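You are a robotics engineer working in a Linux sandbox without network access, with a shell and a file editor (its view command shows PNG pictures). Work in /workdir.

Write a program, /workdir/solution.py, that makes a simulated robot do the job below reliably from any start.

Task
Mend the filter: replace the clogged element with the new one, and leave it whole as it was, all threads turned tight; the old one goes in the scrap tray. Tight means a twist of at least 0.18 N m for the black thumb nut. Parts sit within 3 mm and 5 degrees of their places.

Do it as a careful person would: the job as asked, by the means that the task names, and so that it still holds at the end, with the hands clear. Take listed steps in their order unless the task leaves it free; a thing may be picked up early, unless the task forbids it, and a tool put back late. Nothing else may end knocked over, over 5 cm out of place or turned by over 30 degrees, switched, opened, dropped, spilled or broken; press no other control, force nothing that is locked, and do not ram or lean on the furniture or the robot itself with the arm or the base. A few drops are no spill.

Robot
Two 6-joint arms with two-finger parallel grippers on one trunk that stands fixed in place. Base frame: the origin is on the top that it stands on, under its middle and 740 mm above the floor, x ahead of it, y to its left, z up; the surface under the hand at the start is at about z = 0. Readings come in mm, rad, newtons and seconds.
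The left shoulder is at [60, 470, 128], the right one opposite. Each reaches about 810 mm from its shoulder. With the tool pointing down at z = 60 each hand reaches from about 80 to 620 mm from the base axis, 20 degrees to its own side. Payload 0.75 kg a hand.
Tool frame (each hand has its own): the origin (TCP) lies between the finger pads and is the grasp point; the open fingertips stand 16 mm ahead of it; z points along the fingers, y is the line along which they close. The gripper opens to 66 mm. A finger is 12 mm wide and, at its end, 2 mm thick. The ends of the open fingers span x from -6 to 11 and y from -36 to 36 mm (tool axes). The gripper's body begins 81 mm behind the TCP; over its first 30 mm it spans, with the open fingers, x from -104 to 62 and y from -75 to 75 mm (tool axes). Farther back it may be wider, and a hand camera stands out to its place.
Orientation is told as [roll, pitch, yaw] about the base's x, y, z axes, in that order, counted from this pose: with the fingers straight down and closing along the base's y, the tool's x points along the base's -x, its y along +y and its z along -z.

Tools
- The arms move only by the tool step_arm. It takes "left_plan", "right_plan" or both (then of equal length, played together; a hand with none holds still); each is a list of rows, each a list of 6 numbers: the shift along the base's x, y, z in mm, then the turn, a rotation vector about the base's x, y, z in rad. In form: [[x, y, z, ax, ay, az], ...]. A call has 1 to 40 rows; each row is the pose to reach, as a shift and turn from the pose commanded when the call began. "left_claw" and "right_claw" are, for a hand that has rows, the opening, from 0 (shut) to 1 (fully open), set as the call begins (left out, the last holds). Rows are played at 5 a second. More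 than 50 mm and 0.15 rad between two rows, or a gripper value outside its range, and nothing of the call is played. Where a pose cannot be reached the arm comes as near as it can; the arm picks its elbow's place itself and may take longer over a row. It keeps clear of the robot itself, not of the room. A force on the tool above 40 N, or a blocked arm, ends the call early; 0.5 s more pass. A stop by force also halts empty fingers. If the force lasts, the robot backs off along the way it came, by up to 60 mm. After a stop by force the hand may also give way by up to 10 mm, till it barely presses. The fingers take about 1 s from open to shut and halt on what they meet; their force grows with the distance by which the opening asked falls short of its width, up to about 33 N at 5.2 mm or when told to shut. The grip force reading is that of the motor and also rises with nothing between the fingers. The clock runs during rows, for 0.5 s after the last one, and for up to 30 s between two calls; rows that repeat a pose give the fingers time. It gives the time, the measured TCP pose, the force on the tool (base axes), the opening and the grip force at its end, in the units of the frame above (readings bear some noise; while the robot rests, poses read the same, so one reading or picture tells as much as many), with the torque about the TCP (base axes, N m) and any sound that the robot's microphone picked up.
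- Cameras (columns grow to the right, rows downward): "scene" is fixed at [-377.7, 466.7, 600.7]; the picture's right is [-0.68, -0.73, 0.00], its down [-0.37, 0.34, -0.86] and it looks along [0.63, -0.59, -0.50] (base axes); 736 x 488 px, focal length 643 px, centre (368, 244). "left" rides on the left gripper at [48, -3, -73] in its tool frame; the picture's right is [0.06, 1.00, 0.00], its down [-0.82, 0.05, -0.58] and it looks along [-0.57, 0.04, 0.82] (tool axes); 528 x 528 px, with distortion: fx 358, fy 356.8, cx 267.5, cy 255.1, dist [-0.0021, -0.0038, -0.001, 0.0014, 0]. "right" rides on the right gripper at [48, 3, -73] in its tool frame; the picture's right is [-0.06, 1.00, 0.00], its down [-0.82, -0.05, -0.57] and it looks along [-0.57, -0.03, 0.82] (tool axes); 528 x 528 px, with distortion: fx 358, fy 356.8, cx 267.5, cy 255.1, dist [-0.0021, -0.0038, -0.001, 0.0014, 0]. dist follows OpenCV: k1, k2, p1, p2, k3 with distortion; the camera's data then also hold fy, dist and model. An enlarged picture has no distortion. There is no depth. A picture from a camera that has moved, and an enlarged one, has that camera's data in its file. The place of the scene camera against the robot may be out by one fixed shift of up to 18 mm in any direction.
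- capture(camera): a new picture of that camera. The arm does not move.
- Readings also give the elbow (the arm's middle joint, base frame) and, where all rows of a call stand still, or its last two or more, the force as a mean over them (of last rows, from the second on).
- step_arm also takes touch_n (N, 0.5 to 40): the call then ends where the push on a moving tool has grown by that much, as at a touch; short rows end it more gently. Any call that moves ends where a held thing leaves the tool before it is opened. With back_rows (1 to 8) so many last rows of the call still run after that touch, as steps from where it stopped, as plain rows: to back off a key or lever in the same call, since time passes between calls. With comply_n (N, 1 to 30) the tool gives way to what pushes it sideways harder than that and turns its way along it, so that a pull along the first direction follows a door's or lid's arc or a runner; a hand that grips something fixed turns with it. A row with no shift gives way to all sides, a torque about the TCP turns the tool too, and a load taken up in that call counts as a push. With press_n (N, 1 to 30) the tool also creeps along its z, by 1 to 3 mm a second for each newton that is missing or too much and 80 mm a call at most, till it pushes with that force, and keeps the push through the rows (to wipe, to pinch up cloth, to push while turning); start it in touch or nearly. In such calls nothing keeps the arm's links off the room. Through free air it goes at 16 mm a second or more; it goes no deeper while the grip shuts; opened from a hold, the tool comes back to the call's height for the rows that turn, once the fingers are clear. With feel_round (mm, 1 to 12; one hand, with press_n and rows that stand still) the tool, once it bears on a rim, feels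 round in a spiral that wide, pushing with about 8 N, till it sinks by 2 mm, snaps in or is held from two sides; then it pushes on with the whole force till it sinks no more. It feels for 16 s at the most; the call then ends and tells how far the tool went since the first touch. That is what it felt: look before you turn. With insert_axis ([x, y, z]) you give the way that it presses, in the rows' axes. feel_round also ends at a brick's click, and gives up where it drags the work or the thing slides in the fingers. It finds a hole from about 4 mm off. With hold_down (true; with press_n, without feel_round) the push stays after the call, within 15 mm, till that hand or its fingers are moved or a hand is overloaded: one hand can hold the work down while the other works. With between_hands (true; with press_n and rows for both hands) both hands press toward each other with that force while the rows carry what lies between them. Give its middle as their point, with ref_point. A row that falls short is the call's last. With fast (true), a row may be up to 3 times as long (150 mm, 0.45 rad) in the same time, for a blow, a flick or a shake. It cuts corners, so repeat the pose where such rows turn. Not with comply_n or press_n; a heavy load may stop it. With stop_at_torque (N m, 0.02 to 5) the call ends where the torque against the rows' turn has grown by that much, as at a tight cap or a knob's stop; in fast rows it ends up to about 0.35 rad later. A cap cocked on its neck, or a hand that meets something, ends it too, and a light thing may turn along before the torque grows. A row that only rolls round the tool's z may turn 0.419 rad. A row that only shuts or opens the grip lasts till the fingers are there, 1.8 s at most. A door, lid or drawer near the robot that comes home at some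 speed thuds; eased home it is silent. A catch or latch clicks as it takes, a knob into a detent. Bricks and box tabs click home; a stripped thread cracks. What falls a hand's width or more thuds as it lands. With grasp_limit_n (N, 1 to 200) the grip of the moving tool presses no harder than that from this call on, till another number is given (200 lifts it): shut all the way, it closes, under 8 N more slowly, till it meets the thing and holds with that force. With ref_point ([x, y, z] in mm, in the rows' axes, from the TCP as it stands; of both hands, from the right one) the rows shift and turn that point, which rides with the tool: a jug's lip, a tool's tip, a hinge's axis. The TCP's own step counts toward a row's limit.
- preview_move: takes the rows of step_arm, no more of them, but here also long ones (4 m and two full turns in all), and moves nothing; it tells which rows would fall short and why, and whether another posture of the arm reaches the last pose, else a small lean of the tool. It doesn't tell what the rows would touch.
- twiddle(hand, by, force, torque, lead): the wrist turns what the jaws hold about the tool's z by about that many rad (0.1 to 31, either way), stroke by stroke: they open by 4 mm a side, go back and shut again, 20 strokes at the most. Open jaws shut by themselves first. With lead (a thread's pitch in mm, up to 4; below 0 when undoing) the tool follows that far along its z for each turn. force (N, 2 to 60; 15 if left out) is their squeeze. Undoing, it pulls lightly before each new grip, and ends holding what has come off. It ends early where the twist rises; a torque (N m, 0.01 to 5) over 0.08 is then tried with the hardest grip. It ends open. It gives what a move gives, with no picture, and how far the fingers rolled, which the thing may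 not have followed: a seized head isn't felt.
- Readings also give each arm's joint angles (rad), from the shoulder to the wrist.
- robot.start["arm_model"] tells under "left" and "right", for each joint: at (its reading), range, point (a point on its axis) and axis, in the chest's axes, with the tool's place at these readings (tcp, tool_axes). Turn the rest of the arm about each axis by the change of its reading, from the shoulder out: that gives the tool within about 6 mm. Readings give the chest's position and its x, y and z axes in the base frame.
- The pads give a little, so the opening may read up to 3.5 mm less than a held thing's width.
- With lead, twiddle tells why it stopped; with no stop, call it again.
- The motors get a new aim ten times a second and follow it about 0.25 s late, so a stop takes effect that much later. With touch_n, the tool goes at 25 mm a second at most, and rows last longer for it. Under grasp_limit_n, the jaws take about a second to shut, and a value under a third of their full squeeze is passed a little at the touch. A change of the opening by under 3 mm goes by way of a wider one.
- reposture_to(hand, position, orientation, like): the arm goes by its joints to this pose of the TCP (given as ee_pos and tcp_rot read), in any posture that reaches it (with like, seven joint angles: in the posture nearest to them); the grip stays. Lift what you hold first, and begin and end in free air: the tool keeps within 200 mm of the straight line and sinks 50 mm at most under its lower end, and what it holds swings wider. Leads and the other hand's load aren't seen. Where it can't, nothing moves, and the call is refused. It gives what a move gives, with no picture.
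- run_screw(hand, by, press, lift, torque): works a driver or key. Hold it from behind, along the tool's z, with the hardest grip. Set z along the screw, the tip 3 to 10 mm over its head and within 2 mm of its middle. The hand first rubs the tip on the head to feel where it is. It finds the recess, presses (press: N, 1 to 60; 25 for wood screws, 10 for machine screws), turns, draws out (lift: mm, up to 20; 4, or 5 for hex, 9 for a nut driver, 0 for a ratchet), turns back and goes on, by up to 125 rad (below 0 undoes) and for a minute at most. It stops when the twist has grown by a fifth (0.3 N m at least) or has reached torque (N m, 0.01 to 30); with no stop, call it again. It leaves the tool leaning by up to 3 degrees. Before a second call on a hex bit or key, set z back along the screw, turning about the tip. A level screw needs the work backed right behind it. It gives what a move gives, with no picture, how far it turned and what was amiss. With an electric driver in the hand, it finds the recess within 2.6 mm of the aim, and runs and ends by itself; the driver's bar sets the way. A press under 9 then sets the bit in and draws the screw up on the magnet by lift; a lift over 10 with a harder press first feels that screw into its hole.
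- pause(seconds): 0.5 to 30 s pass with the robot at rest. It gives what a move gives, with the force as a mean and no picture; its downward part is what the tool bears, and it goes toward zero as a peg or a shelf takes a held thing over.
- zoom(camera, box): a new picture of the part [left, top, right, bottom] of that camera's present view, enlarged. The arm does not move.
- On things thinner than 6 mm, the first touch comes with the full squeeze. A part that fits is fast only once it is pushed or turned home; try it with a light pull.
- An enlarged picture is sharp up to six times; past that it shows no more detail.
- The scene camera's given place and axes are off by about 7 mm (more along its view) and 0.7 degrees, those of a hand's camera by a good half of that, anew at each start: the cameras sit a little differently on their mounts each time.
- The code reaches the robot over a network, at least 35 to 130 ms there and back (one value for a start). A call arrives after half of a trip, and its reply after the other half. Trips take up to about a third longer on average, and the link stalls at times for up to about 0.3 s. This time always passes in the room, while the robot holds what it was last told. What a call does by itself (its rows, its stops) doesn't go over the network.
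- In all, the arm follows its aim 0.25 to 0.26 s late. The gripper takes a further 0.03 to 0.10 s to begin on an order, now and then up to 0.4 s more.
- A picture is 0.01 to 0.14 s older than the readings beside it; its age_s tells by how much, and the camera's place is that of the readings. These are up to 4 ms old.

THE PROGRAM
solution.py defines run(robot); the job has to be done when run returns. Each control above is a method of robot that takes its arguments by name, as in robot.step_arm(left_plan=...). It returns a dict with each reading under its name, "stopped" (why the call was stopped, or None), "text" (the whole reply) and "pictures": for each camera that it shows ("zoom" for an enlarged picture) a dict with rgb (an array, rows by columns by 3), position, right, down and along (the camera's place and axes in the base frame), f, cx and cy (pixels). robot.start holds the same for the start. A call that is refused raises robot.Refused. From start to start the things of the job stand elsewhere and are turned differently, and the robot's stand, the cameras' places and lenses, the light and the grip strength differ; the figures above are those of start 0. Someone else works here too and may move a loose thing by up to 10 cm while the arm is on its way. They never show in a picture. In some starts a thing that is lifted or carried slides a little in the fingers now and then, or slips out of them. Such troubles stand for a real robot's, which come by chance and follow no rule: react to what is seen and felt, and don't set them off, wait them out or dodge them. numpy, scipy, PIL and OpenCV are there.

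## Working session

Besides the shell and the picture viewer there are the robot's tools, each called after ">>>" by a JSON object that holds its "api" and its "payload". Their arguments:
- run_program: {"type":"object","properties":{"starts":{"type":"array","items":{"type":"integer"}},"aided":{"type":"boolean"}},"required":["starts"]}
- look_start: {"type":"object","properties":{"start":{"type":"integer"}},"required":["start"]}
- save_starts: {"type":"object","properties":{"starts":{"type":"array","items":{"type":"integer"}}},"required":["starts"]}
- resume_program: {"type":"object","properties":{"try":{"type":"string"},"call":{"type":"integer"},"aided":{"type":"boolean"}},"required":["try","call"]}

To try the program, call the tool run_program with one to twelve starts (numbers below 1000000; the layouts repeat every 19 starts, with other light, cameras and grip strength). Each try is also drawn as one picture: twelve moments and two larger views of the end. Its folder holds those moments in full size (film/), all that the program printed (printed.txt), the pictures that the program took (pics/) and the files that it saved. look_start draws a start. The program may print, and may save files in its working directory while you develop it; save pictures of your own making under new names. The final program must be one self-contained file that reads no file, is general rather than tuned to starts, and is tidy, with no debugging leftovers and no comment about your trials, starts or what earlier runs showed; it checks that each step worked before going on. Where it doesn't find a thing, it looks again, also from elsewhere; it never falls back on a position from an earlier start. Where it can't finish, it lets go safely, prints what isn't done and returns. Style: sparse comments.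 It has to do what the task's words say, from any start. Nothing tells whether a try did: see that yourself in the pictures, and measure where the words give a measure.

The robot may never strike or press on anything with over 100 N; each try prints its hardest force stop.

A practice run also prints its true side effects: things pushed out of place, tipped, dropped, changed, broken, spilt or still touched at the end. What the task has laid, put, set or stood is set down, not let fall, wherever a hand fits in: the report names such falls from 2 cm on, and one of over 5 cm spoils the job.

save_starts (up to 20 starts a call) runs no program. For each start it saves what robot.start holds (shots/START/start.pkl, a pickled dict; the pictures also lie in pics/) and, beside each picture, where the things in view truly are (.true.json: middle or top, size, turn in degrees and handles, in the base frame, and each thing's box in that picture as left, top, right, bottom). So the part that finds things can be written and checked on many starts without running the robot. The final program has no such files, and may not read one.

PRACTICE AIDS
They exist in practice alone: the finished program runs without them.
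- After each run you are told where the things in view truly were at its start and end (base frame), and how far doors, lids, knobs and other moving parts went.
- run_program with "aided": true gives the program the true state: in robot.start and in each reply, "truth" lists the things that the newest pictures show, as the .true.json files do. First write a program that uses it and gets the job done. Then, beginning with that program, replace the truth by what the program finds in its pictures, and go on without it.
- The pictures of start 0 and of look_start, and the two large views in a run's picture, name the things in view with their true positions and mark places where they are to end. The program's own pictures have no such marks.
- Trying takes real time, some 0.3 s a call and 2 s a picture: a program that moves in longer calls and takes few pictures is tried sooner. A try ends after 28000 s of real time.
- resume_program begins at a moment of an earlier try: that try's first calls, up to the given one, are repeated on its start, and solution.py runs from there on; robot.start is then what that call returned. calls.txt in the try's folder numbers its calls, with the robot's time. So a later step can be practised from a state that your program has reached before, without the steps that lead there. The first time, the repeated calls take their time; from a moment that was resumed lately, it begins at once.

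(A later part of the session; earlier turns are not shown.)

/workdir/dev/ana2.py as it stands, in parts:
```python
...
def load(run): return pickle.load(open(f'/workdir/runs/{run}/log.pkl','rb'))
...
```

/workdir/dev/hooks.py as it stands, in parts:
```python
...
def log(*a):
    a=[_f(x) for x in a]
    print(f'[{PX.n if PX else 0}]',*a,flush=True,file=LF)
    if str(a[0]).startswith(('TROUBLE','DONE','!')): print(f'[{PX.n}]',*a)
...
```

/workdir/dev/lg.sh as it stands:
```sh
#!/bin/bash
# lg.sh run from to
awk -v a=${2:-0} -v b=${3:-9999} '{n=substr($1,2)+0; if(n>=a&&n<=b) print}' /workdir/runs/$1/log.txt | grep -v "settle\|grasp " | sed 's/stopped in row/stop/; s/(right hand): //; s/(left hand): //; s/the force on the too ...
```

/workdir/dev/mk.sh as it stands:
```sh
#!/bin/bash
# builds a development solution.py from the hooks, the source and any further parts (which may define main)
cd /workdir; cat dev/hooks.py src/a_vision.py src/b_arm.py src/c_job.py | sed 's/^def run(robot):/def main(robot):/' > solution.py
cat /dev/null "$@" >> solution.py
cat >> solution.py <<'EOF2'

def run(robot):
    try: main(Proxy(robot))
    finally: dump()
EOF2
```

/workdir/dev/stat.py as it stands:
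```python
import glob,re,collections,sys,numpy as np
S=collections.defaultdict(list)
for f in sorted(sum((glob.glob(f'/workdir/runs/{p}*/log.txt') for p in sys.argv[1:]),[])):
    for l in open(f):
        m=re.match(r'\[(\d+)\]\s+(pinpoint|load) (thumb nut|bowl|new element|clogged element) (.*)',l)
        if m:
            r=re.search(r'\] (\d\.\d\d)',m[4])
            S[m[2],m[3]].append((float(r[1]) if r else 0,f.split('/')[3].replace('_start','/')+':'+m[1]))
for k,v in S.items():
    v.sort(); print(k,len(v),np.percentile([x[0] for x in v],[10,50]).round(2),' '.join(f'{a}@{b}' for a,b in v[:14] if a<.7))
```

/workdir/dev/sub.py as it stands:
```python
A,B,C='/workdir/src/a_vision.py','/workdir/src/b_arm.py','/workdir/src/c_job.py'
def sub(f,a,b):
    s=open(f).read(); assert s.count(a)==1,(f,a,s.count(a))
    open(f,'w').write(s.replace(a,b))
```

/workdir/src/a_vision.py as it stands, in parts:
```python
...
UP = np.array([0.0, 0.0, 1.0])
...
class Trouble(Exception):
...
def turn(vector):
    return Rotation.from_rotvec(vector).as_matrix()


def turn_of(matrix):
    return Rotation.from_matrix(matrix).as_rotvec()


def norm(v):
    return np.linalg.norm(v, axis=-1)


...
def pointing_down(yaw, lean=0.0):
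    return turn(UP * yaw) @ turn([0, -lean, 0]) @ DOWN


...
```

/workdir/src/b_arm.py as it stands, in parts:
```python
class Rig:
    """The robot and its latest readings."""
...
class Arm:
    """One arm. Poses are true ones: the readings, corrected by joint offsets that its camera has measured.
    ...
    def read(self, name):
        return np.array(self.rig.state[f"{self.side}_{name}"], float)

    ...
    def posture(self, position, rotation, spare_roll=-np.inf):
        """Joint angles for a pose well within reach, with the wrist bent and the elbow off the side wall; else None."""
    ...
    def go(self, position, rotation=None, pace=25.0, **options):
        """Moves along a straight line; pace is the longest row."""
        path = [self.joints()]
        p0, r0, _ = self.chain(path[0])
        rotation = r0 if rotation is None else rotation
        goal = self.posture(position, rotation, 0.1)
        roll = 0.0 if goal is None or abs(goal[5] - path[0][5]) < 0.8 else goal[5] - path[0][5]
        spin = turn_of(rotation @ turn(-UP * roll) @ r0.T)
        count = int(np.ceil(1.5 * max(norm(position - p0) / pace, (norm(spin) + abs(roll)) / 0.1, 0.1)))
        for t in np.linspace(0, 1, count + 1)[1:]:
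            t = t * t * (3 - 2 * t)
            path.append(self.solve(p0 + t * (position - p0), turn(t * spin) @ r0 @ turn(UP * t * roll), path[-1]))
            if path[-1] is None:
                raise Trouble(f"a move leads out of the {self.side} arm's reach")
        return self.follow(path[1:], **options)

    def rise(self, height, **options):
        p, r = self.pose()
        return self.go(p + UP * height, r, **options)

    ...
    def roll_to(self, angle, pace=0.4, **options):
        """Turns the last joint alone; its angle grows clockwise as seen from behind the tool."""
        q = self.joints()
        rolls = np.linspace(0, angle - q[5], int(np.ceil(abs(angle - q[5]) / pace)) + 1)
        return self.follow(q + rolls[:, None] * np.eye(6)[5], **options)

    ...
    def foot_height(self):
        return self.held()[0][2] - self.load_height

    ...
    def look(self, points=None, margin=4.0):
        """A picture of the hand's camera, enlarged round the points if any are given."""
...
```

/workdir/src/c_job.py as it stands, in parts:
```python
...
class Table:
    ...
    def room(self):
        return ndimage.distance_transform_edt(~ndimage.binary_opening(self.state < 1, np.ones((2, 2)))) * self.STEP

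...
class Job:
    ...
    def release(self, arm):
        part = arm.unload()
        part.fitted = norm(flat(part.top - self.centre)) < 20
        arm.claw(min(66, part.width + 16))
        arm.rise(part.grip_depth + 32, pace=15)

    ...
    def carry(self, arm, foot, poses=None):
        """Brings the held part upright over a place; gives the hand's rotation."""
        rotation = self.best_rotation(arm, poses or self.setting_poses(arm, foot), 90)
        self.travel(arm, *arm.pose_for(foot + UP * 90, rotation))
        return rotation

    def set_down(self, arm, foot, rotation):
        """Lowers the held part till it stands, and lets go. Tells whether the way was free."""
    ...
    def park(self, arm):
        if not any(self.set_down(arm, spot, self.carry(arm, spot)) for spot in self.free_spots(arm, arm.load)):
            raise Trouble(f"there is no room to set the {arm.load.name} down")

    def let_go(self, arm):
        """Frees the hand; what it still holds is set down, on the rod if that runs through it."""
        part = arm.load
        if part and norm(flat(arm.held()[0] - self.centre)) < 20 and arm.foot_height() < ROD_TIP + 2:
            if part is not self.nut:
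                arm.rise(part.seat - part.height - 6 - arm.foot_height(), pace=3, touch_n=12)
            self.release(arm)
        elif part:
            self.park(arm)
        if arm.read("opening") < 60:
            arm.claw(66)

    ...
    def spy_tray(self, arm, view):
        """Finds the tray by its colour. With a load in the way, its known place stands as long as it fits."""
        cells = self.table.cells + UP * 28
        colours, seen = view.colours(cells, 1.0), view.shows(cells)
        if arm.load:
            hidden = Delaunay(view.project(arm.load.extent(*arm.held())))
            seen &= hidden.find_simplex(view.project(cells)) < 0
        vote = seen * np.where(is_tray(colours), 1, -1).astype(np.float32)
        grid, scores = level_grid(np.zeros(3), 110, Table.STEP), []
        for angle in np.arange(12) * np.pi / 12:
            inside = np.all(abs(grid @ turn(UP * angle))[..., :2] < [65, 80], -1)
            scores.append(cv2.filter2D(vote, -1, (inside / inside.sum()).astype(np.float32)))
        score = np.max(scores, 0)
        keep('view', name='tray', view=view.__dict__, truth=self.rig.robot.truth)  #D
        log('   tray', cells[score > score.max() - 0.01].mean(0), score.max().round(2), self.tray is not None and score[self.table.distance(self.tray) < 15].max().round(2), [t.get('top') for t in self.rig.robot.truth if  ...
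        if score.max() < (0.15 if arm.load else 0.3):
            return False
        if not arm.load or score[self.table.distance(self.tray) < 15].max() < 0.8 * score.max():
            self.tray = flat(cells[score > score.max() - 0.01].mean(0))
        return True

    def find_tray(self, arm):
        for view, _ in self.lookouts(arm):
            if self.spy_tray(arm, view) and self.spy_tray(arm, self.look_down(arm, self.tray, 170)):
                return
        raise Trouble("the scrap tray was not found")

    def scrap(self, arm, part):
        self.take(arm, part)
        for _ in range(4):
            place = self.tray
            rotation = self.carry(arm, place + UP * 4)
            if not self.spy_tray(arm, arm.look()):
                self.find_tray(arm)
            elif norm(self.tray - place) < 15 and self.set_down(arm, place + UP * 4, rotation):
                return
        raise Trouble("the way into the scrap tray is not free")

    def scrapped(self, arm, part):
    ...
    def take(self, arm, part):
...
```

View /workdir/runs/047_start14029/film.png

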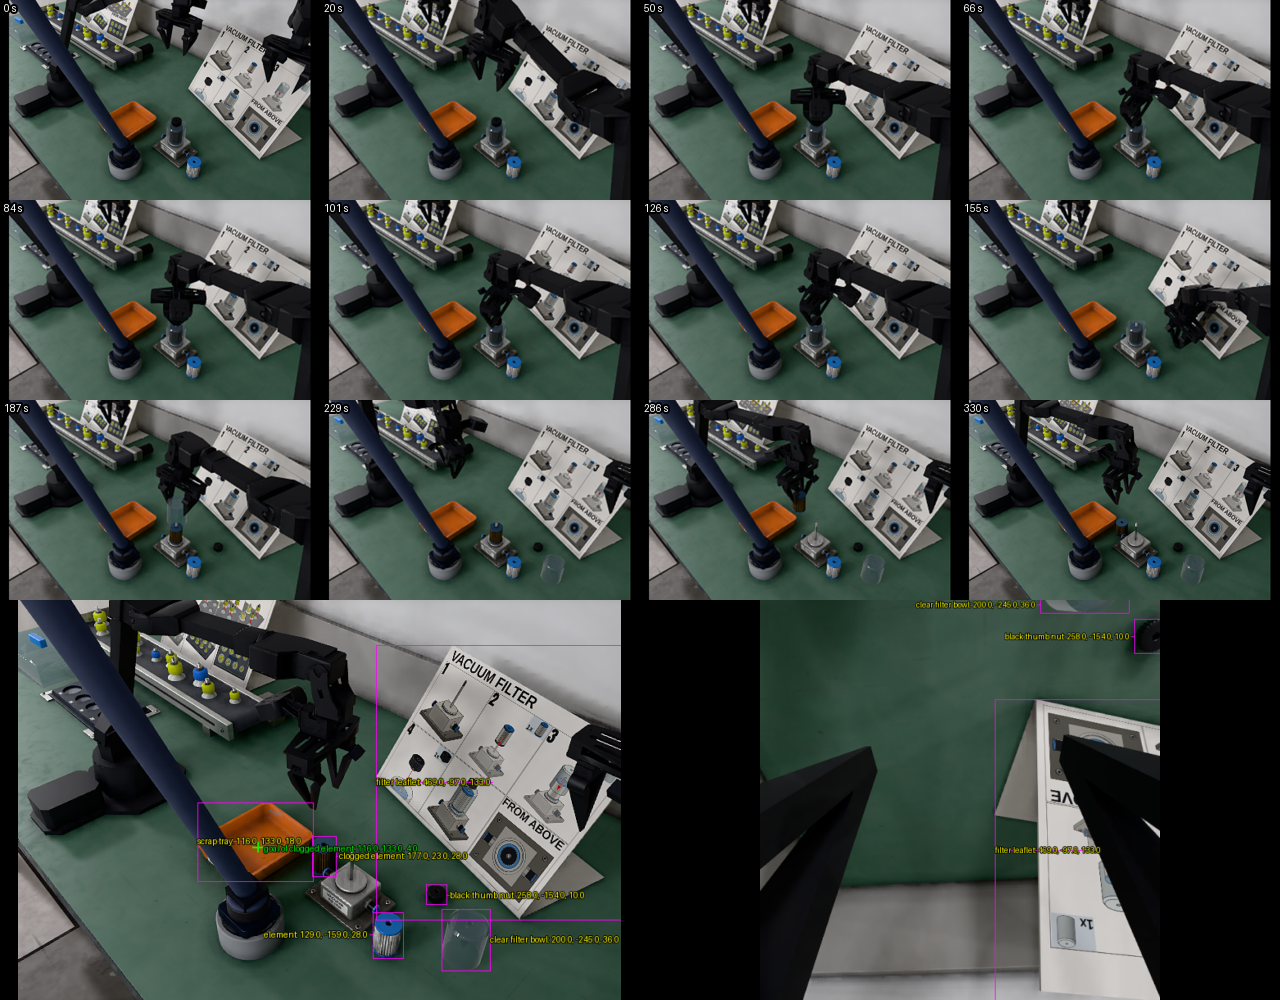

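```bash
cd /workdir && cat > dev/t80.py <<'EOF'
import pickle,sys,numpy as np
np.set_printoptions(suppress=True,linewidth=200,precision=2)
run,a,b=sys.argv[1],int(sys.argv[2]),int(sys.argv[3]); side=sys.argv[4] if len(sys.argv)>4 else 'left'
for t,k in pickle.load(open(f'runs/{run}/log.pkl','rb')):
    if 'res' in k and a<=k['n']<=b and t not in('capture','zoom'):
        r=k['res']; pl=k['args'].get(side+'_plan')
        print(k['n'],t,len(pl) if pl else '',np.array(pl[-1]) if pl else '',np.array(r[side+'_joint angles']),r[side+'_ee_pos'],r[side+'_tcp_rot'])
        if 'out of reach' in r['text']: print('   ',[l for l in r['text'].split('\n') if 'out of reach' in l])
EOF
python3 dev/t80.py 047_start14029 125 146; python3 dev/t80.py 047_start16231 127 151; python3 -c "
import pickle,glob
s=pickle.load(open(glob.glob('/workdir/shots/*/start.pkl')[0],'rb')); print(s['arm_model']['left']['range'], s['arm_model']['left']['at'])"
```

```text
126 step_arm 12 [  52.94 -188.09  -11.46   -0.06   -0.04   -0.59] [ 1.4   0.48  0.    1.1  -0.03  1.51  0.05] [153.7, -22.6, 164.8] [0.031, -0.054, -1.351]
129 step_arm 40 [  8.36 -19.84  -3.15   0.03   0.03   1.  ] [ 1.39  0.66  0.    0.8  -0.04  1.7   1.02] [161.7, -45.0, 161.6] [0.04, -0.026, -0.365]
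130 step_arm 19 [ 3.3  -6.41 -0.77 -0.    0.02  0.32] [ 1.38  0.71  0.    0.72 -0.02  1.75  1.33] [165.4, -50.5, 161.8] [0.035, -0.017, -0.04]
131 step_arm 2 [  0.12   0.01 -12.04  -0.02  -0.    -0.01] [ 1.38  0.7   0.    0.8  -0.02  1.67  1.34] [166.1, -51.7, 137.9] [0.036, -0.011, -0.039]
133 step_arm 2 [ -1.77  -3.62 -12.76   0.02   0.    -0.01] [ 1.38  0.72  0.    0.78 -0.02  1.68  1.34] [165.4, -54.4, 136.6] [0.036, -0.011, -0.04]
134 step_arm 7 [  0.03  -0.95 -45.77   0.01  -0.    -0.01] [ 1.38  0.72  0.    0.92 -0.02  1.54  1.33] [166.6, -54.9, 93.9] [0.04, -0.016, -0.049]
136 step_arm 2 [-2.02  0.96 -0.01  0.    0.01  0.  ] [ 1.38  0.72  0.    0.92 -0.02  1.54  1.33] [165.2, -53.9, 92.6] [0.044, -0.009, -0.049]
137 step_arm 2 [ 0.31 -1.03 15.22 -0.03 -0.01  0.  ] [ 1.38  0.72  0.    0.93 -0.02  1.53  1.33] [165.2, -54.4, 93.3] [0.035, -0.012, -0.047]
138 step_arm 3 [-0. -0.  0. -0. -0. -0.] [ 1.38  0.72  0.    0.93 -0.02  1.53  1.34] [163.4, -54.5, 93.9] [0.037, -0.01, -0.047]
139 step_arm 16 [-0.92  3.96 69.5   0.03  0.01  0.01] [ 1.38  0.74  0.    0.61 -0.02  1.83  1.34] [163.5, -50.6, 175.1] [0.045, -0.01, -0.04]
140 step_arm 1 [-0.33  1.39  8.89  0.    0.    0.  ] [ 1.38  0.74  0.    0.57 -0.02  1.87  1.34] [163.2, -48.9, 183.8] [0.045, -0.01, -0.038]
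141 step_arm 40 [-19.73 111.     7.    -0.05  -0.07   2.8 ] [ 1.38  0.4   0.    1.16 -0.02  1.62  3.05] [150.5, 16.7, 183.7] [-0.018, -0.048, 1.665]
    ['left hand out of reach, approached as far as the arm can: row 30 (row 30: joint 6 at its end (1 is at the shoulder); short by 3.0 mm and 0.087 rad)']
142 reposture_to   [ 1.38  0.4   0.    1.16 -0.02  1.62  3.05] [150.1, 16.6, 183.8] [-0.016, -0.047, 1.665]
143 reposture_to   [ 1.38  0.4   0.    1.16 -0.02  1.62  3.05] [150.1, 16.6, 183.8] [-0.016, -0.047, 1.665]
144 reposture_to   [ 1.38  0.4   0.    1.16 -0.02  1.62  3.05] [150.1, 16.6, 183.9] [-0.016, -0.047, 1.665]
145 step_arm 40 [134.13 128.43 -12.16  -0.05  -0.06   3.  ] [ 1.37  0.39  0.    1.18 -0.01  1.62  3.05] [155.1, 18.7, 183.0] [-0.011, -0.047, 1.679]
    ['left hand out of reach, approached as far as the arm can: row 5 (row 5: joint 6 at its end (1 is at the shoulder); short by 2.0 mm and 0.07 rad)']
146 reposture_to   [ 1.37  0.39  0.    1.18 -0.01  1.61  3.05] [155.3, 17.7, 182.9] [-0.011, -0.042, 1.679]
128 step_arm 14 [-118.03  -99.47   -9.6    -0.33   -0.25   -0.77] [1.43 0.24 0.   1.31 0.01 1.19 0.21] [130.5, -31.5, 227.4] [-0.093, -0.393, -1.203]
129 step_arm 4 [  1.86   0.45 -62.51  -0.    -0.01   0.01] [1.43 0.25 0.   1.5  0.   0.98 0.2 ] [131.5, -31.7, 166.5] [-0.092, -0.403, -1.202]
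132 step_arm 5 [ 20.9  -85.36   6.85  -0.01  -0.    -0.  ] [1.41 0.56 0.   1.01 0.01 1.16 0.19] [152.4, -112.4, 164.8] [-0.085, -0.398, -1.204]
133 step_arm 2 [ -2.93   0.88 -35.93   0.02   0.01   0.  ] [1.41 0.58 0.   1.07 0.01 1.09 0.19] [151.4, -113.9, 136.6] [-0.085, -0.389, -1.204]
135 step_arm 2 [ 5.06  4.99 16.5  -0.03 -0.01  0.  ] [1.41 0.58 0.   1.08 0.01 1.09 0.19] [154.0, -111.5, 136.9] [-0.086, -0.385, -1.199]
136 step_arm 6 [  1.12   0.18 -59.67   0.02   0.     0.  ] [1.41 0.59 0.   1.2  0.01 0.94 0.19] [155.2, -110.7, 93.0] [-0.091, -0.398, -1.196]
138 step_arm 2 [ 0.9  -2.22  5.56 -0.01 -0.    0.  ] [1.41 0.59 0.   1.2  0.01 0.94 0.18] [155.2, -109.8, 91.3] [-0.089, -0.391, -1.197]
139 step_arm 2 [ 0.75 -2.43 19.66 -0.04 -0.01  0.  ] [1.41 0.59 0.   1.19 0.01 0.94 0.18] [156.1, -112.8, 96.7] [-0.089, -0.405, -1.199]
140 step_arm 2 [-0.29  2.2  -1.95  0.01  0.    0.  ] [1.41 0.58 0.   1.2  0.   0.94 0.19] [156.3, -111.9, 99.7] [-0.091, -0.41, -1.19]
141 step_arm 2 [ -0.6    2.14 -21.17   0.04   0.01  -0.  ] [1.41 0.59 0.   1.2  0.   0.94 0.19] [156.7, -111.0, 96.4] [-0.087, -0.403, -1.192]
142 step_arm 2 [-2.41 -0.26 -0.23  0.    0.   -0.01] [1.41 0.59 0.   1.2  0.   0.94 0.19] [154.2, -111.3, 95.7] [-0.086, -0.401, -1.197]
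143 step_arm 2 [ 2.33 -2.71  5.17 -0.01 -0.    0.  ] [1.41 0.59 0.   1.2  0.   0.94 0.19] [154.4, -110.9, 95.3] [-0.085, -0.4, -1.197]
144 step_arm 2 [ 1.2   0.17  0.1  -0.    0.    0.  ] [1.4  0.59 0.   1.2  0.01 0.94 0.18] [156.2, -110.5, 95.4] [-0.092, -0.398, -1.194]
145 step_arm 3 [-0.04  0.24 -0.39  0.    0.   -0.  ] [1.4  0.59 0.   1.2  0.01 0.94 0.18] [156.3, -110.5, 95.3] [-0.092, -0.398, -1.194]
146 step_arm 17 [-0.95  0.04 88.7   0.   -0.   -0.02] [1.4  0.57 0.   0.94 0.02 1.22 0.17] [155.6, -112.5, 183.1] [-0.091, -0.398, -1.209]
147 step_arm 1 [-0.27  1.11  6.92  0.01  0.   -0.  ] [1.4  0.57 0.   0.92 0.02 1.26 0.17] [155.1, -111.0, 191.0] [-0.089, -0.393, -1.21]
148 step_arm 40 [ 93.21 110.36   6.84   0.23  -0.44  -2.79] [ 1.21  0.73  0.    0.59 -0.06  1.94 -2.85] [249.0, -5.3, 186.4] [-0.087, -0.101, 2.244]
149 step_arm 25 [45.39 54.53 -4.48  0.3   0.01 -1.37] [ 1.21  0.7   0.    0.64 -0.09  1.92 -3.04] [255.1, 1.8, 186.8] [-0.103, -0.115, 2.066]
    ['left hand out of reach, approached as far as the arm can: row 3 (row 3: joint 6 at its end (1 is at the shoulder); short by 4.0 mm and 0.07 rad)']
150 reposture_to   [ 1.21  0.7   0.    0.64 -0.09  1.92 -3.04] [255.0, 2.4, 188.3] [-0.103, -0.117, 2.067]
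151 reposture_to   [ 1.21  0.7   0.    0.64 -0.09  1.92 -3.04] [255.0, 2.4, 188.4] [-0.103, -0.117, 2.067]
[[-3.05433, 3.05433], [-1.81514, 1.22173], [0.0, 0.0], [0.03491, 3.10669], [-3.05433, 3.05433], [-1.8326, 2.19911], [-3.05433, 3.05433]] [0.00279, -0.05376, 0.0, 1.46416, -0.00192, 1.74463, 0.00087]
```

```bash
cd /workdir && cat > /tmp/e3.py <<'EOF'
exec(open('/workdir/dev/sub.py').read())
sub(B, '''        spin = turn_of(rotation @ turn(-UP * roll) @ r0.T)
''', '''        roll *= np.sign(self.axes[5] @ self.tool[:, 2])
        spin = turn_of(rotation @ turn(-UP * roll) @ r0.T)
''')
sub(B, '''"""Turns the last joint alone; its angle grows clockwise as seen from behind the tool."""''',
       '''"""Turns the last joint alone; on the right arm, a growing angle does a thread up."""''')
sub(C, '''    def scrap(self, arm, part):
        self.take(arm, part)
        for _ in range(4):
            place = self.tray
            rotation = self.carry(arm, place + UP * 4)
            if not self.spy_tray(arm, arm.look()):
                self.find_tray(arm)
            elif norm(self.tray - place) < 15 and self.set_down(arm, place + UP * 4, rotation):
                return
        raise Trouble("the way into the scrap tray is not free")
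''', '''    def put_in_tray(self, arm):
        for _ in range(4):
            place = self.tray
            rotation = self.carry(arm, place + UP * 4)
            if not self.spy_tray(arm, arm.look()):
                self.find_tray(arm)
            elif norm(self.tray - place) < 15 and self.set_down(arm, place + UP * 4, rotation):
                return True
        return False

    def scrap(self, arm, part):
        self.take(arm, part)
        if not self.put_in_tray(arm):
            raise Trouble("the way into the scrap tray is not free")
''')
sub(C, '''        elif part:
            self.park(arm)
''', '''        elif part and not (part is self.old and self.put_in_tray(arm)):
            self.park(arm)
''')
sub(C, '''                if arm.load:
                    arm.rise(-arm.foot_height() - 10, pace=3, touch_n=8)
                    self.release(arm)
''', '''                if arm.load:
                    for _ in range(3):
                        if arm.foot_height() > 5:
                            arm.rise(-arm.foot_height() - 10, pace=3, touch_n=8)
                    self.release(arm)
''')
EOF
python3 /tmp/e3.py && dev/mk.sh && cat > dev/t81.py <<'EOF'
# offline: joint paths of go() between many poses, both arms
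import pickle,glob,numpy as np,types
src=''.join(l for f in('a_vision','b_arm','c_job') for l in open(f'/workdir/src/{f}.py') if not l.rstrip().endswith('#D'))
exec(src)
s=pickle.load(open(sorted(glob.glob('/workdir/shots/*/start.pkl'))[0],'rb'))
rig=Rig(types.SimpleNamespace(start=s))
rng=np.random.default_rng(0)
for side,sg in(('left',1),('right',-1)):
    arm=Arm(rig,side); print(side,arm.axes[5]@arm.tool[:,2])
    def rp():
        while True:
            p=np.array([rng.uniform(80,330),sg*rng.uniform(-120,300),rng.uniform(165,260)])
            r=pointing_down(rng.uniform(-np.pi,np.pi),rng.choice([0,0,0,.2,.4,.6,-.2,-.4]))
            q=arm.posture(p,r,0.4)
            if q is not None: return p,r,q
    bad=0;tr=0;N=250
    for i in range(N):
        p0,r0,q0=rp(); p1,r1,q1=rp()
        arm.joints=lambda:q0
        out=[]; arm.follow=lambda path,**k: out.extend(path)
        try: arm.go(p1,r1)
        except Trouble: tr+=1; continue
        P=np.array(out); room=np.minimum(P-arm.limits[:,0],arm.limits[:,1]-P).min(0)
        if room.min()<0.02 or abs(P[-1]-q1).max()>0.05 or P[:,4].min()<0.15:
            bad+=1; print(np.round(room,2),np.round(P[-1]-q1,2),P[:,4].min().round(2),p0.round(),p1.round())
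    print(side,'bad',bad,'trouble',tr,'of',N)
EOF
python3 dev/t81.py
```

```text
left -0.9999996979011221
left bad 0 trouble 0 of 250
right 0.9999996981840168
right bad 0 trouble 0 of 250
```

>>> {"api": "run_program", "payload": {"starts": [14029,16231,20635,21736,22837,23938,25039,26140,27241,28342,29443,30544]}}

```text
start 14029: the program ran to its end; ended at 557 s after 307 calls; force stops 0; side effects: none; picture: runs/048_start14029/film.png
truly, at the start (base frame, mm): element middle [129.0, -159.0, 28.0], turned 80.0 degrees; clear filter bowl middle [155.0, -60.0, 80.0], turned -90.0 degrees; black thumb nut middle [155.0, -60.0, 126.0], turned -90.0 degrees; clogged element middle [155.0, -60.0, 79.0], turned -90.0 degrees; scrap tray top [116.0, 133.0, 4.0], turned -90.0 degrees; filter leaflet middle [469.0, -97.0, 133.0], turned -106.0 degrees; scrap tray middle [116.0, 133.0, 18.0], turned -90.0 degrees
truly, at the end (base frame, mm): element middle [155.0, -61.0, 79.0], turned -9.0 degrees; clear filter bowl middle [155.0, -61.0, 80.0], turned -90.0 degrees; black thumb nut middle [155.0, -60.0, 125.0], turned 89.0 degrees; clogged element middle [116.0, 133.0, 32.0], turned -90.0 degrees; scrap tray top [116.0, 132.0, 4.0], turned -90.0 degrees; small yellow-capped cup middle [361.0, 510.0, 79.0], turned 169.0 degrees; medium yellow-capped cup middle [333.0, 575.0, 84.0], turned 95.0 degrees; large blue-capped cup middle [357.0, 640.0, 88.0], turned -50.0 degrees; filter leaflet middle [469.0, -97.0, 133.0], turned -106.0 degrees; scrap tray middle [116.0, 132.0, 18.0], turned -90.0 degrees; large yellow-capped cup middle [329.0, 710.0, 88.0], turned -53.0 degrees
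The filter is mended.

start 16231: the program ran to its end; ended at 643 s after 353 calls; force stops 0; side effects: none; picture: runs/048_start16231/film.png
truly, at the start (base frame, mm): element middle [150.0, -251.0, 28.0], turned -115.0 degrees; clear filter bowl middle [155.0, -110.0, 80.0], turned -90.0 degrees; black thumb nut middle [155.0, -110.0, 126.0], turned -90.0 degrees; clogged element middle [155.0, -110.0, 79.0], turned -90.0 degrees; scrap tray top [295.0, 54.0, 4.0], turned -119.0 degrees; small yellow-capped cup middle [361.0, 460.0, 79.0], turned 169.0 degrees; medium yellow-capped cup middle [333.0, 525.0, 84.0], turned 95.0 degrees; large blue-capped cup middle [357.0, 590.0, 88.0], turned -50.0 degrees; large yellow-capped cup middle [329.0, 660.0, 88.0], turned -53.0 degrees; filter leaflet middle [469.0, -272.0, 133.0], turned -89.0 degrees
truly, at the end (base frame, mm): element middle [156.0, -110.0, 79.0], turned -117.0 degrees; clear filter bowl middle [155.0, -110.0, 80.0], turned -97.0 degrees; black thumb nut middle [155.0, -110.0, 125.0], turned 57.0 degrees; clogged element middle [296.0, 50.0, 32.0], turned 29.0 degrees; scrap tray top [296.0, 53.0, 4.0], turned -119.0 degrees; small yellow-capped cup middle [361.0, 460.0, 79.0], turned 169.0 degrees; medium yellow-capped cup middle [333.0, 525.0, 84.0], turned 95.0 degrees; filter leaflet middle [469.0, -272.0, 133.0], turned -89.0 degrees; large blue-capped cup middle [357.0, 590.0, 88.0], turned -50.0 degrees; scrap tray middle [296.0, 53.0, 18.0], turned -119.0 degrees
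[238] ! trouble the thumb nut is no longer in its place
Looking again: the thumb nut is no longer in its place.
[261] ! trouble the thumb nut needs a better grip
Looking again: the thumb nut needs a better grip.
The filter is mended.

start 20635: the program ran to its end; ended at 592 s after 312 calls; force stops 0; side effects: none; picture: runs/048_start20635/film.png
truly, at the start (base frame, mm): element middle [192.0, -146.0, 28.0], turned -69.0 degrees; clear filter bowl middle [155.0, -10.0, 80.0], turned -90.0 degrees; black thumb nut middle [155.0, -10.0, 126.0], turned -90.0 degrees; clogged element middle [155.0, -10.0, 79.0], turned -90.0 degrees; scrap tray top [84.0, 151.0, 4.0], turned -99.0 degrees; filter leaflet middle [410.0, -22.0, 133.0], turned -85.0 degrees; scrap tray middle [84.0, 151.0, 18.0], turned -99.0 degrees
truly, at the end (base frame, mm): element middle [154.0, -9.0, 79.0], turned -69.0 degrees; clear filter bowl middle [155.0, -10.0, 80.0], turned -90.0 degrees; black thumb nut middle [155.0, -10.0, 125.0], turned 165.0 degrees; clogged element middle [89.0, 150.0, 32.0], turned -120.0 degrees; scrap tray top [84.0, 149.0, 4.0], turned -99.0 degrees; scrap tray middle [84.0, 149.0, 18.0], turned -99.0 degrees; filter leaflet middle [410.0, -22.0, 133.0], turned -85.0 degrees
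[95] ! slid thumb nut [0.3 -0.1 7.2] [-5.9 -0.1]
The filter is mended.

start 21736: the program ran to its end; ended at 548 s after 286 calls; force stops 0; side effects: none; picture: runs/048_start21736/film.png
truly, at the start (base frame, mm): element middle [258.0, -204.0, 28.0], turned 82.0 degrees; clear filter bowl middle [205.0, -10.0, 80.0], turned -90.0 degrees; black thumb nut middle [205.0, -10.0, 126.0], turned -90.0 degrees; clogged element middle [205.0, -10.0, 79.0], turned -90.0 degrees; scrap tray top [161.0, 153.0, 4.0], turned -62.0 degrees; filter leaflet middle [457.0, -102.0, 133.0], turned -79.0 degrees; scrap tray middle [161.0, 153.0, 18.0], turned -62.0 degrees
truly, at the end (base frame, mm): element middle [205.0, -9.0, 79.0], turned 82.0 degrees; clear filter bowl middle [205.0, -10.0, 80.0], turned -89.0 degrees; black thumb nut middle [205.0, -10.0, 125.0], turned 174.0 degrees; clogged element middle [165.0, 153.0, 32.0], turned -113.0 degrees; scrap tray top [162.0, 151.0, 4.0], turned -62.0 degrees; small yellow-capped cup middle [411.0, 560.0, 79.0], turned 169.0 degrees; scrap tray middle [162.0, 151.0, 18.0], turned -62.0 degrees; filter leaflet middle [457.0, -102.0, 133.0], turned -79.0 degrees
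The filter is mended.

start 22837: the program ran to its end; ended at 586 s after 310 calls; force stops 0; side effects: none; picture: runs/048_start22837/film.png
truly, at the start (base frame, mm): element middle [266.0, -139.0, 28.0], turned -18.0 degrees; clear filter bowl middle [205.0, -10.0, 80.0], turned -90.0 degrees; black thumb nut middle [205.0, -10.0, 126.0], turned -90.0 degrees; clogged element middle [205.0, -10.0, 79.0], turned -90.0 degrees; scrap tray top [90.0, 162.0, 4.0], turned -58.0 degrees; filter leaflet middle [530.0, 27.0, 133.0], turned -100.0 degrees; scrap tray middle [90.0, 162.0, 18.0], turned -58.0 degrees
truly, at the end (base frame, mm): element middle [205.0, -11.0, 79.0], turned -26.0 degrees; clear filter bowl middle [205.0, -10.0, 80.0], turned -90.0 degrees; black thumb nut middle [205.0, -10.0, 125.0], turned 82.0 degrees; clogged element middle [95.0, 160.0, 32.0], turned -90.0 degrees; scrap tray top [90.0, 161.0, 4.0], turned -58.0 degrees; scrap tray middle [90.0, 161.0, 18.0], turned -58.0 degrees
[210] ! slid bowl [-1.3 -0.0 13.2] [-2.3 0.3]
The filter is mended.

start 23938: the program ran to its end; ended at 568 s after 316 calls; force stops 0; side effects: none; picture: runs/048_start23938/film.png
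truly, at the start (base frame, mm): element middle [169.0, -256.0, 28.0], turned 32.0 degrees; clear filter bowl middle [205.0, -10.0, 80.0], turned -90.0 degrees; black thumb nut middle [205.0, -10.0, 126.0], turned -90.0 degrees; clogged element middle [205.0, -10.0, 79.0], turned -90.0 degrees; scrap tray top [103.0, 213.0, 4.0], turned -87.0 degrees; filter leaflet middle [492.0, 58.0, 133.0], turned -97.0 degrees; scrap tray middle [103.0, 213.0, 18.0], turned -87.0 degrees
truly, at the end (base frame, mm): element middle [205.0, -10.0, 79.0], turned 32.0 degrees; clear filter bowl middle [205.0, -10.0, 80.0], turned -90.0 degrees; black thumb nut middle [205.0, -10.0, 125.0], turned 95.0 degrees; clogged element middle [109.0, 214.0, 32.0], turned -111.0 degrees; scrap tray top [103.0, 213.0, 4.0], turned -87.0 degrees; small yellow-capped cup middle [411.0, 560.0, 79.0], turned 169.0 degrees; scrap tray middle [103.0, 213.0, 18.0], turned -87.0 degrees; medium yellow-capped cup middle [383.0, 625.0, 84.0], turned 95.0 degrees; large blue-capped cup middle [407.0, 690.0, 88.0], turned -50.0 degrees; filter leaflet middle [492.0, 58.0, 133.0], turned -97.0 degrees
The filter is mended.

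start 25039: the program ran to its end; ended at 559 s after 298 calls; force stops 0; side effects: none; picture: runs/048_start25039/film.png
truly, at the start (base frame, mm): element middle [316.0, -290.0, 28.0], turned -47.0 degrees; clear filter bowl middle [255.0, -10.0, 80.0], turned -90.0 degrees; black thumb nut middle [255.0, -10.0, 126.0], turned -90.0 degrees; clogged element middle [255.0, -10.0, 79.0], turned -90.0 degrees; scrap tray top [274.0, 223.0, 4.0], turned -121.0 degrees; filter leaflet middle [505.0, 67.0, 133.0], turned -88.0 degrees; scrap tray middle [274.0, 223.0, 18.0], turned -121.0 degrees
truly, at the end (base frame, mm): element middle [255.0, -11.0, 79.0], turned -46.0 degrees; clear filter bowl middle [255.0, -10.0, 80.0], turned -89.0 degrees; black thumb nut middle [255.0, -10.0, 125.0], turned -163.0 degrees; clogged element middle [278.0, 223.0, 32.0], turned -75.0 degrees; scrap tray top [274.0, 222.0, 4.0], turned -121.0 degrees; scrap tray middle [274.0, 222.0, 18.0], turned -121.0 degrees; filter leaflet middle [505.0, 67.0, 133.0], turned -88.0 degrees
The filter is mended.

start 26140: the program ran to its end; ended at 565 s after 302 calls; force stops 0; side effects: none; picture: runs/048_start26140/film.png
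truly, at the start (base frame, mm): element middle [163.0, -119.0, 28.0], turned -72.0 degrees; clear filter bowl middle [255.0, -60.0, 80.0], turned -90.0 degrees; black thumb nut middle [255.0, -60.0, 126.0], turned -90.0 degrees; clogged element middle [255.0, -60.0, 79.0], turned -90.0 degrees; scrap tray top [230.0, 159.0, 4.0], turned -78.0 degrees; scrap tray middle [230.0, 159.0, 18.0], turned -78.0 degrees; filter leaflet middle [551.0, -98.0, 133.0], turned -72.0 degrees
truly, at the end (base frame, mm): element middle [255.0, -60.0, 79.0], turned 62.0 degrees; clear filter bowl middle [255.0, -60.0, 80.0], turned -90.0 degrees; black thumb nut middle [255.0, -60.0, 125.0], turned 97.0 degrees; clogged element middle [232.0, 155.0, 32.0], turned -75.0 degrees; scrap tray top [232.0, 156.0, 4.0], turned -78.0 degrees; scrap tray middle [232.0, 156.0, 18.0], turned -78.0 degrees; filter leaflet middle [551.0, -98.0, 133.0], turned -72.0 degrees
The filter is mended.

start 27241: the program ran to its end; ended at 534 s after 286 calls; force stops 0; side effects: none; picture: runs/048_start27241/film.png
truly, at the start (base frame, mm): element middle [176.0, -206.0, 28.0], turned 66.0 degrees; clear filter bowl middle [155.0, -10.0, 80.0], turned -90.0 degrees; black thumb nut middle [155.0, -10.0, 126.0], turned -90.0 degrees; clogged element middle [155.0, -10.0, 79.0], turned -90.0 degrees; scrap tray top [100.0, 205.0, 4.0], turned -106.0 degrees; filter leaflet middle [448.0, -87.0, 133.0], turned -71.0 degrees; scrap tray middle [100.0, 205.0, 18.0], turned -106.0 degrees
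truly, at the end (base frame, mm): element middle [154.0, -9.0, 79.0], turned 66.0 degrees; clear filter bowl middle [155.0, -10.0, 80.0], turned -90.0 degrees; black thumb nut middle [155.0, -10.0, 125.0], turned 123.0 degrees; clogged element middle [103.0, 202.0, 32.0], turned -90.0 degrees; scrap tray top [100.0, 205.0, 4.0], turned -106.0 degrees; small yellow-capped cup middle [361.0, 560.0, 79.0], turned 169.0 degrees; medium yellow-capped cup middle [333.0, 625.0, 84.0], turned 95.0 degrees; scrap tray middle [100.0, 205.0, 18.0], turned -106.0 degrees; filter leaflet middle [448.0, -87.0, 133.0], turned -71.0 degrees; large blue-capped cup middle [357.0, 690.0, 88.0], turned -50.0 degrees
The filter is mended.

start 28342: the program ran to its end; ended at 584 s after 328 calls; force stops 0; side effects: none; picture: runs/048_start28342/film.png
truly, at the start (base frame, mm): element middle [224.0, -284.0, 28.0], turned -67.0 degrees; clear filter bowl middle [205.0, -60.0, 80.0], turned -90.0 degrees; black thumb nut middle [205.0, -60.0, 126.0], turned -90.0 degrees; clogged element middle [205.0, -60.0, 79.0], turned -90.0 degrees; scrap tray top [222.0, 146.0, 4.0], turned -85.0 degrees; filter leaflet middle [476.0, -199.0, 133.0], turned -89.0 degrees; scrap tray middle [222.0, 146.0, 18.0], turned -85.0 degrees
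truly, at the end (base frame, mm): element middle [204.0, -61.0, 79.0], turned -66.0 degrees; clear filter bowl middle [205.0, -61.0, 80.0], turned -90.0 degrees; black thumb nut middle [205.0, -60.0, 125.0], turned 118.0 degrees; clogged element middle [227.0, 143.0, 32.0], turned -81.0 degrees; scrap tray top [223.0, 146.0, 4.0], turned -85.0 degrees; filter leaflet middle [476.0, -199.0, 133.0], turned -89.0 degrees; scrap tray middle [223.0, 146.0, 18.0], turned -85.0 degrees
[214] ! slid bowl [-0.5 -0.1 4.2] [-0.4 -0.1]
[224] ! trouble the thumb nut is no longer in its place
Looking again: the thumb nut is no longer in its place.
[237] ! trouble the thumb nut needs a better grip
Looking again: the thumb nut needs a better grip.
The filter is mended.

start 29443: the program ran to its end; ended at 563 s after 301 calls; force stops 0; side effects: none; picture: runs/048_start29443/film.png
truly, at the start (base frame, mm): element middle [258.0, -220.0, 28.0], turned -116.0 degrees; clear filter bowl middle [205.0, -10.0, 80.0], turned -90.0 degrees; black thumb nut middle [205.0, -10.0, 126.0], turned -90.0 degrees; clogged element middle [205.0, -10.0, 79.0], turned -90.0 degrees; scrap tray top [239.0, 205.0, 4.0], turned -109.0 degrees; scrap tray middle [239.0, 205.0, 18.0], turned -109.0 degrees; filter leaflet middle [532.0, 33.0, 133.0], turned -99.0 degrees
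truly, at the end (base frame, mm): element middle [205.0, -11.0, 79.0], turned -147.0 degrees; clear filter bowl middle [205.0, -10.0, 80.0], turned -90.0 degrees; black thumb nut middle [205.0, -10.0, 125.0], turned 88.0 degrees; clogged element middle [246.0, 204.0, 32.0], turned -75.0 degrees; scrap tray top [239.0, 205.0, 4.0], turned -109.0 degrees; scrap tray middle [239.0, 205.0, 18.0], turned -109.0 degrees; small yellow-capped cup middle [411.0, 560.0, 79.0], turned 169.0 degrees; medium yellow-capped cup middle [383.0, 625.0, 84.0], turned 95.0 degrees; large blue-capped cup middle [407.0, 690.0, 88.0], turned -50.0 degrees
[113] ! slid bowl [-0.8 -0.0 16.2] [-0.9 0.2]
The filter is mended.

start 30544: the program ran to its end; ended at 554 s after 296 calls; force stops 0; side effects: none; picture: runs/048_start30544/film.png
truly, at the start (base frame, mm): element middle [190.0, -194.0, 28.0], turned -127.0 degrees; clear filter bowl middle [255.0, -110.0, 80.0], turned -90.0 degrees; black thumb nut middle [255.0, -110.0, 126.0], turned -90.0 degrees; clogged element middle [255.0, -110.0, 79.0], turned -90.0 degrees; scrap tray top [290.0, 87.0, 4.0], turned -69.0 degrees; scrap tray middle [290.0, 87.0, 18.0], turned -69.0 degrees; filter leaflet middle [585.0, -146.0, 133.0], turned -106.0 degrees
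truly, at the end (base frame, mm): element middle [256.0, -109.0, 79.0], turned 22.0 degrees; clear filter bowl middle [255.0, -110.0, 80.0], turned -90.0 degrees; black thumb nut middle [255.0, -110.0, 125.0], turned 76.0 degrees; clogged element middle [295.0, 86.0, 32.0], turned -60.0 degrees; scrap tray top [293.0, 84.0, 4.0], turned -69.0 degrees; small yellow-capped cup middle [461.0, 460.0, 79.0], turned 169.0 degrees; medium yellow-capped cup middle [433.0, 525.0, 84.0], turned 95.0 degrees; scrap tray middle [293.0, 84.0, 18.0], turned -69.0 degrees; filter leaflet middle [585.0, -146.0, 133.0], turned -106.0 degrees
The filter is mended.
```

```bash
cd /workdir && cp -r src old/src_048 && python3 dev/stat.py 047 048 2>&1 | tail -40; dev/lg.sh 048_start16231 232 275 | grep -v spot
```

```text
('pinpoint', 'thumb nut') 97 [0.74 0.8 ] 0@048/16231:238 0@048/28342:224 0.2@047/18433:213 0.68@047/9625:243
('load', 'thumb nut') 48 [0.8  0.83] 
('pinpoint', 'bowl') 140 [0.71 0.78] 0.02@047/8524:206 0.11@047/10726:205 0.63@047/14029:98 0.65@048/14029:103 0.66@047/216:100 0.67@047/16231:96 0.68@047/17332:96 0.69@047/15130:109 0.69@048/21736:98 0.69@048/25039:98 0.69@048/26140:100
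('load', 'bowl') 52 [0.77 0.83] 
('pinpoint', 'clogged element') 72 [0.82 0.86] 
('load', 'clogged element') 24 [0.93 0.96] 
('pinpoint', 'new element') 66 [0.84 0.92] 
('load', 'new element') 24 [0.94 0.95] 
[232] filter 4 [-0.1 -1.0 -0.3] [-0.1 0.0 -0.1] 0.03
[233] pinpoint bowl [0.3 -0.4 115.7] 0.82 
[233] === stage fit the bowl
[235] spy thumb nut [294.5 -164.8 15.3] 0.83 0.74 0.00 
[235] rotation [-1.7 -0.0] 0.00
[238] pinpoint thumb nut 
[238] ! trouble the thumb nut is no longer in its place
[243] spy thumb nut [233.3 -85.4 15.9] 0.81 0.53 0.00 
[243] spy thumb nut [232.7 -93.6 19.8] 0.60 0.36 0.00 
[243] rotation [28.3 -0.0] 44.00
[246] pinpoint thumb nut [229.2 -88.3 22.1] 0.77 
[250] pinpoint thumb nut [229.1 -88.1 23.2] 0.88 
[261] ! trouble the thumb nut needs a better grip
[263] rotation [-1.7 0.2] 0.00
[267] load thumb nut [6.0 -0.1 -0.2] [-0.7 0.4] 0.89 
[269] >> step_arm {'touch_n': 8} -> stop 6 touch
[270] down [-1.6 -3.3 3.1] 
```

```bash
cd /workdir && dev/lg.sh 048_start28342 218 250 | grep -v spot
```

```text
[218] filter 4 [0.1 0.4 0.3] [0.0 -0.0 -0.0] 0.03
[219] pinpoint bowl [0.2 -0.4 115.3] 0.76 
[219] === stage fit the bowl
[221] spy thumb nut [288.9 -169.1 19.3] 0.79 0.73 0.00 
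[221] rotation [28.3 -0.0] 0.00
[224] pinpoint thumb nut 
[224] ! trouble the thumb nut is no longer in its place
[229] spy thumb nut [344.7 -189.9 18.3] 0.90 0.85 0.00 
[229] rotation [-1.7 11.5] 0.00
[232] pinpoint thumb nut [346.3 -188.7 20.8] 0.85 
[234] pinpoint thumb nut [346.4 -189.3 20.3] 0.83 
[237] ! trouble the thumb nut needs a better grip
[239] rotation [28.3 11.5] 0.00
[243] load thumb nut [-0.2 -0.1 -1.0] [-11.2 -0.0] 0.85 
[245] >> step_arm {'touch_n': 8} -> stop 10 touch
[246] down [1.1 1.1 1.8] 
```

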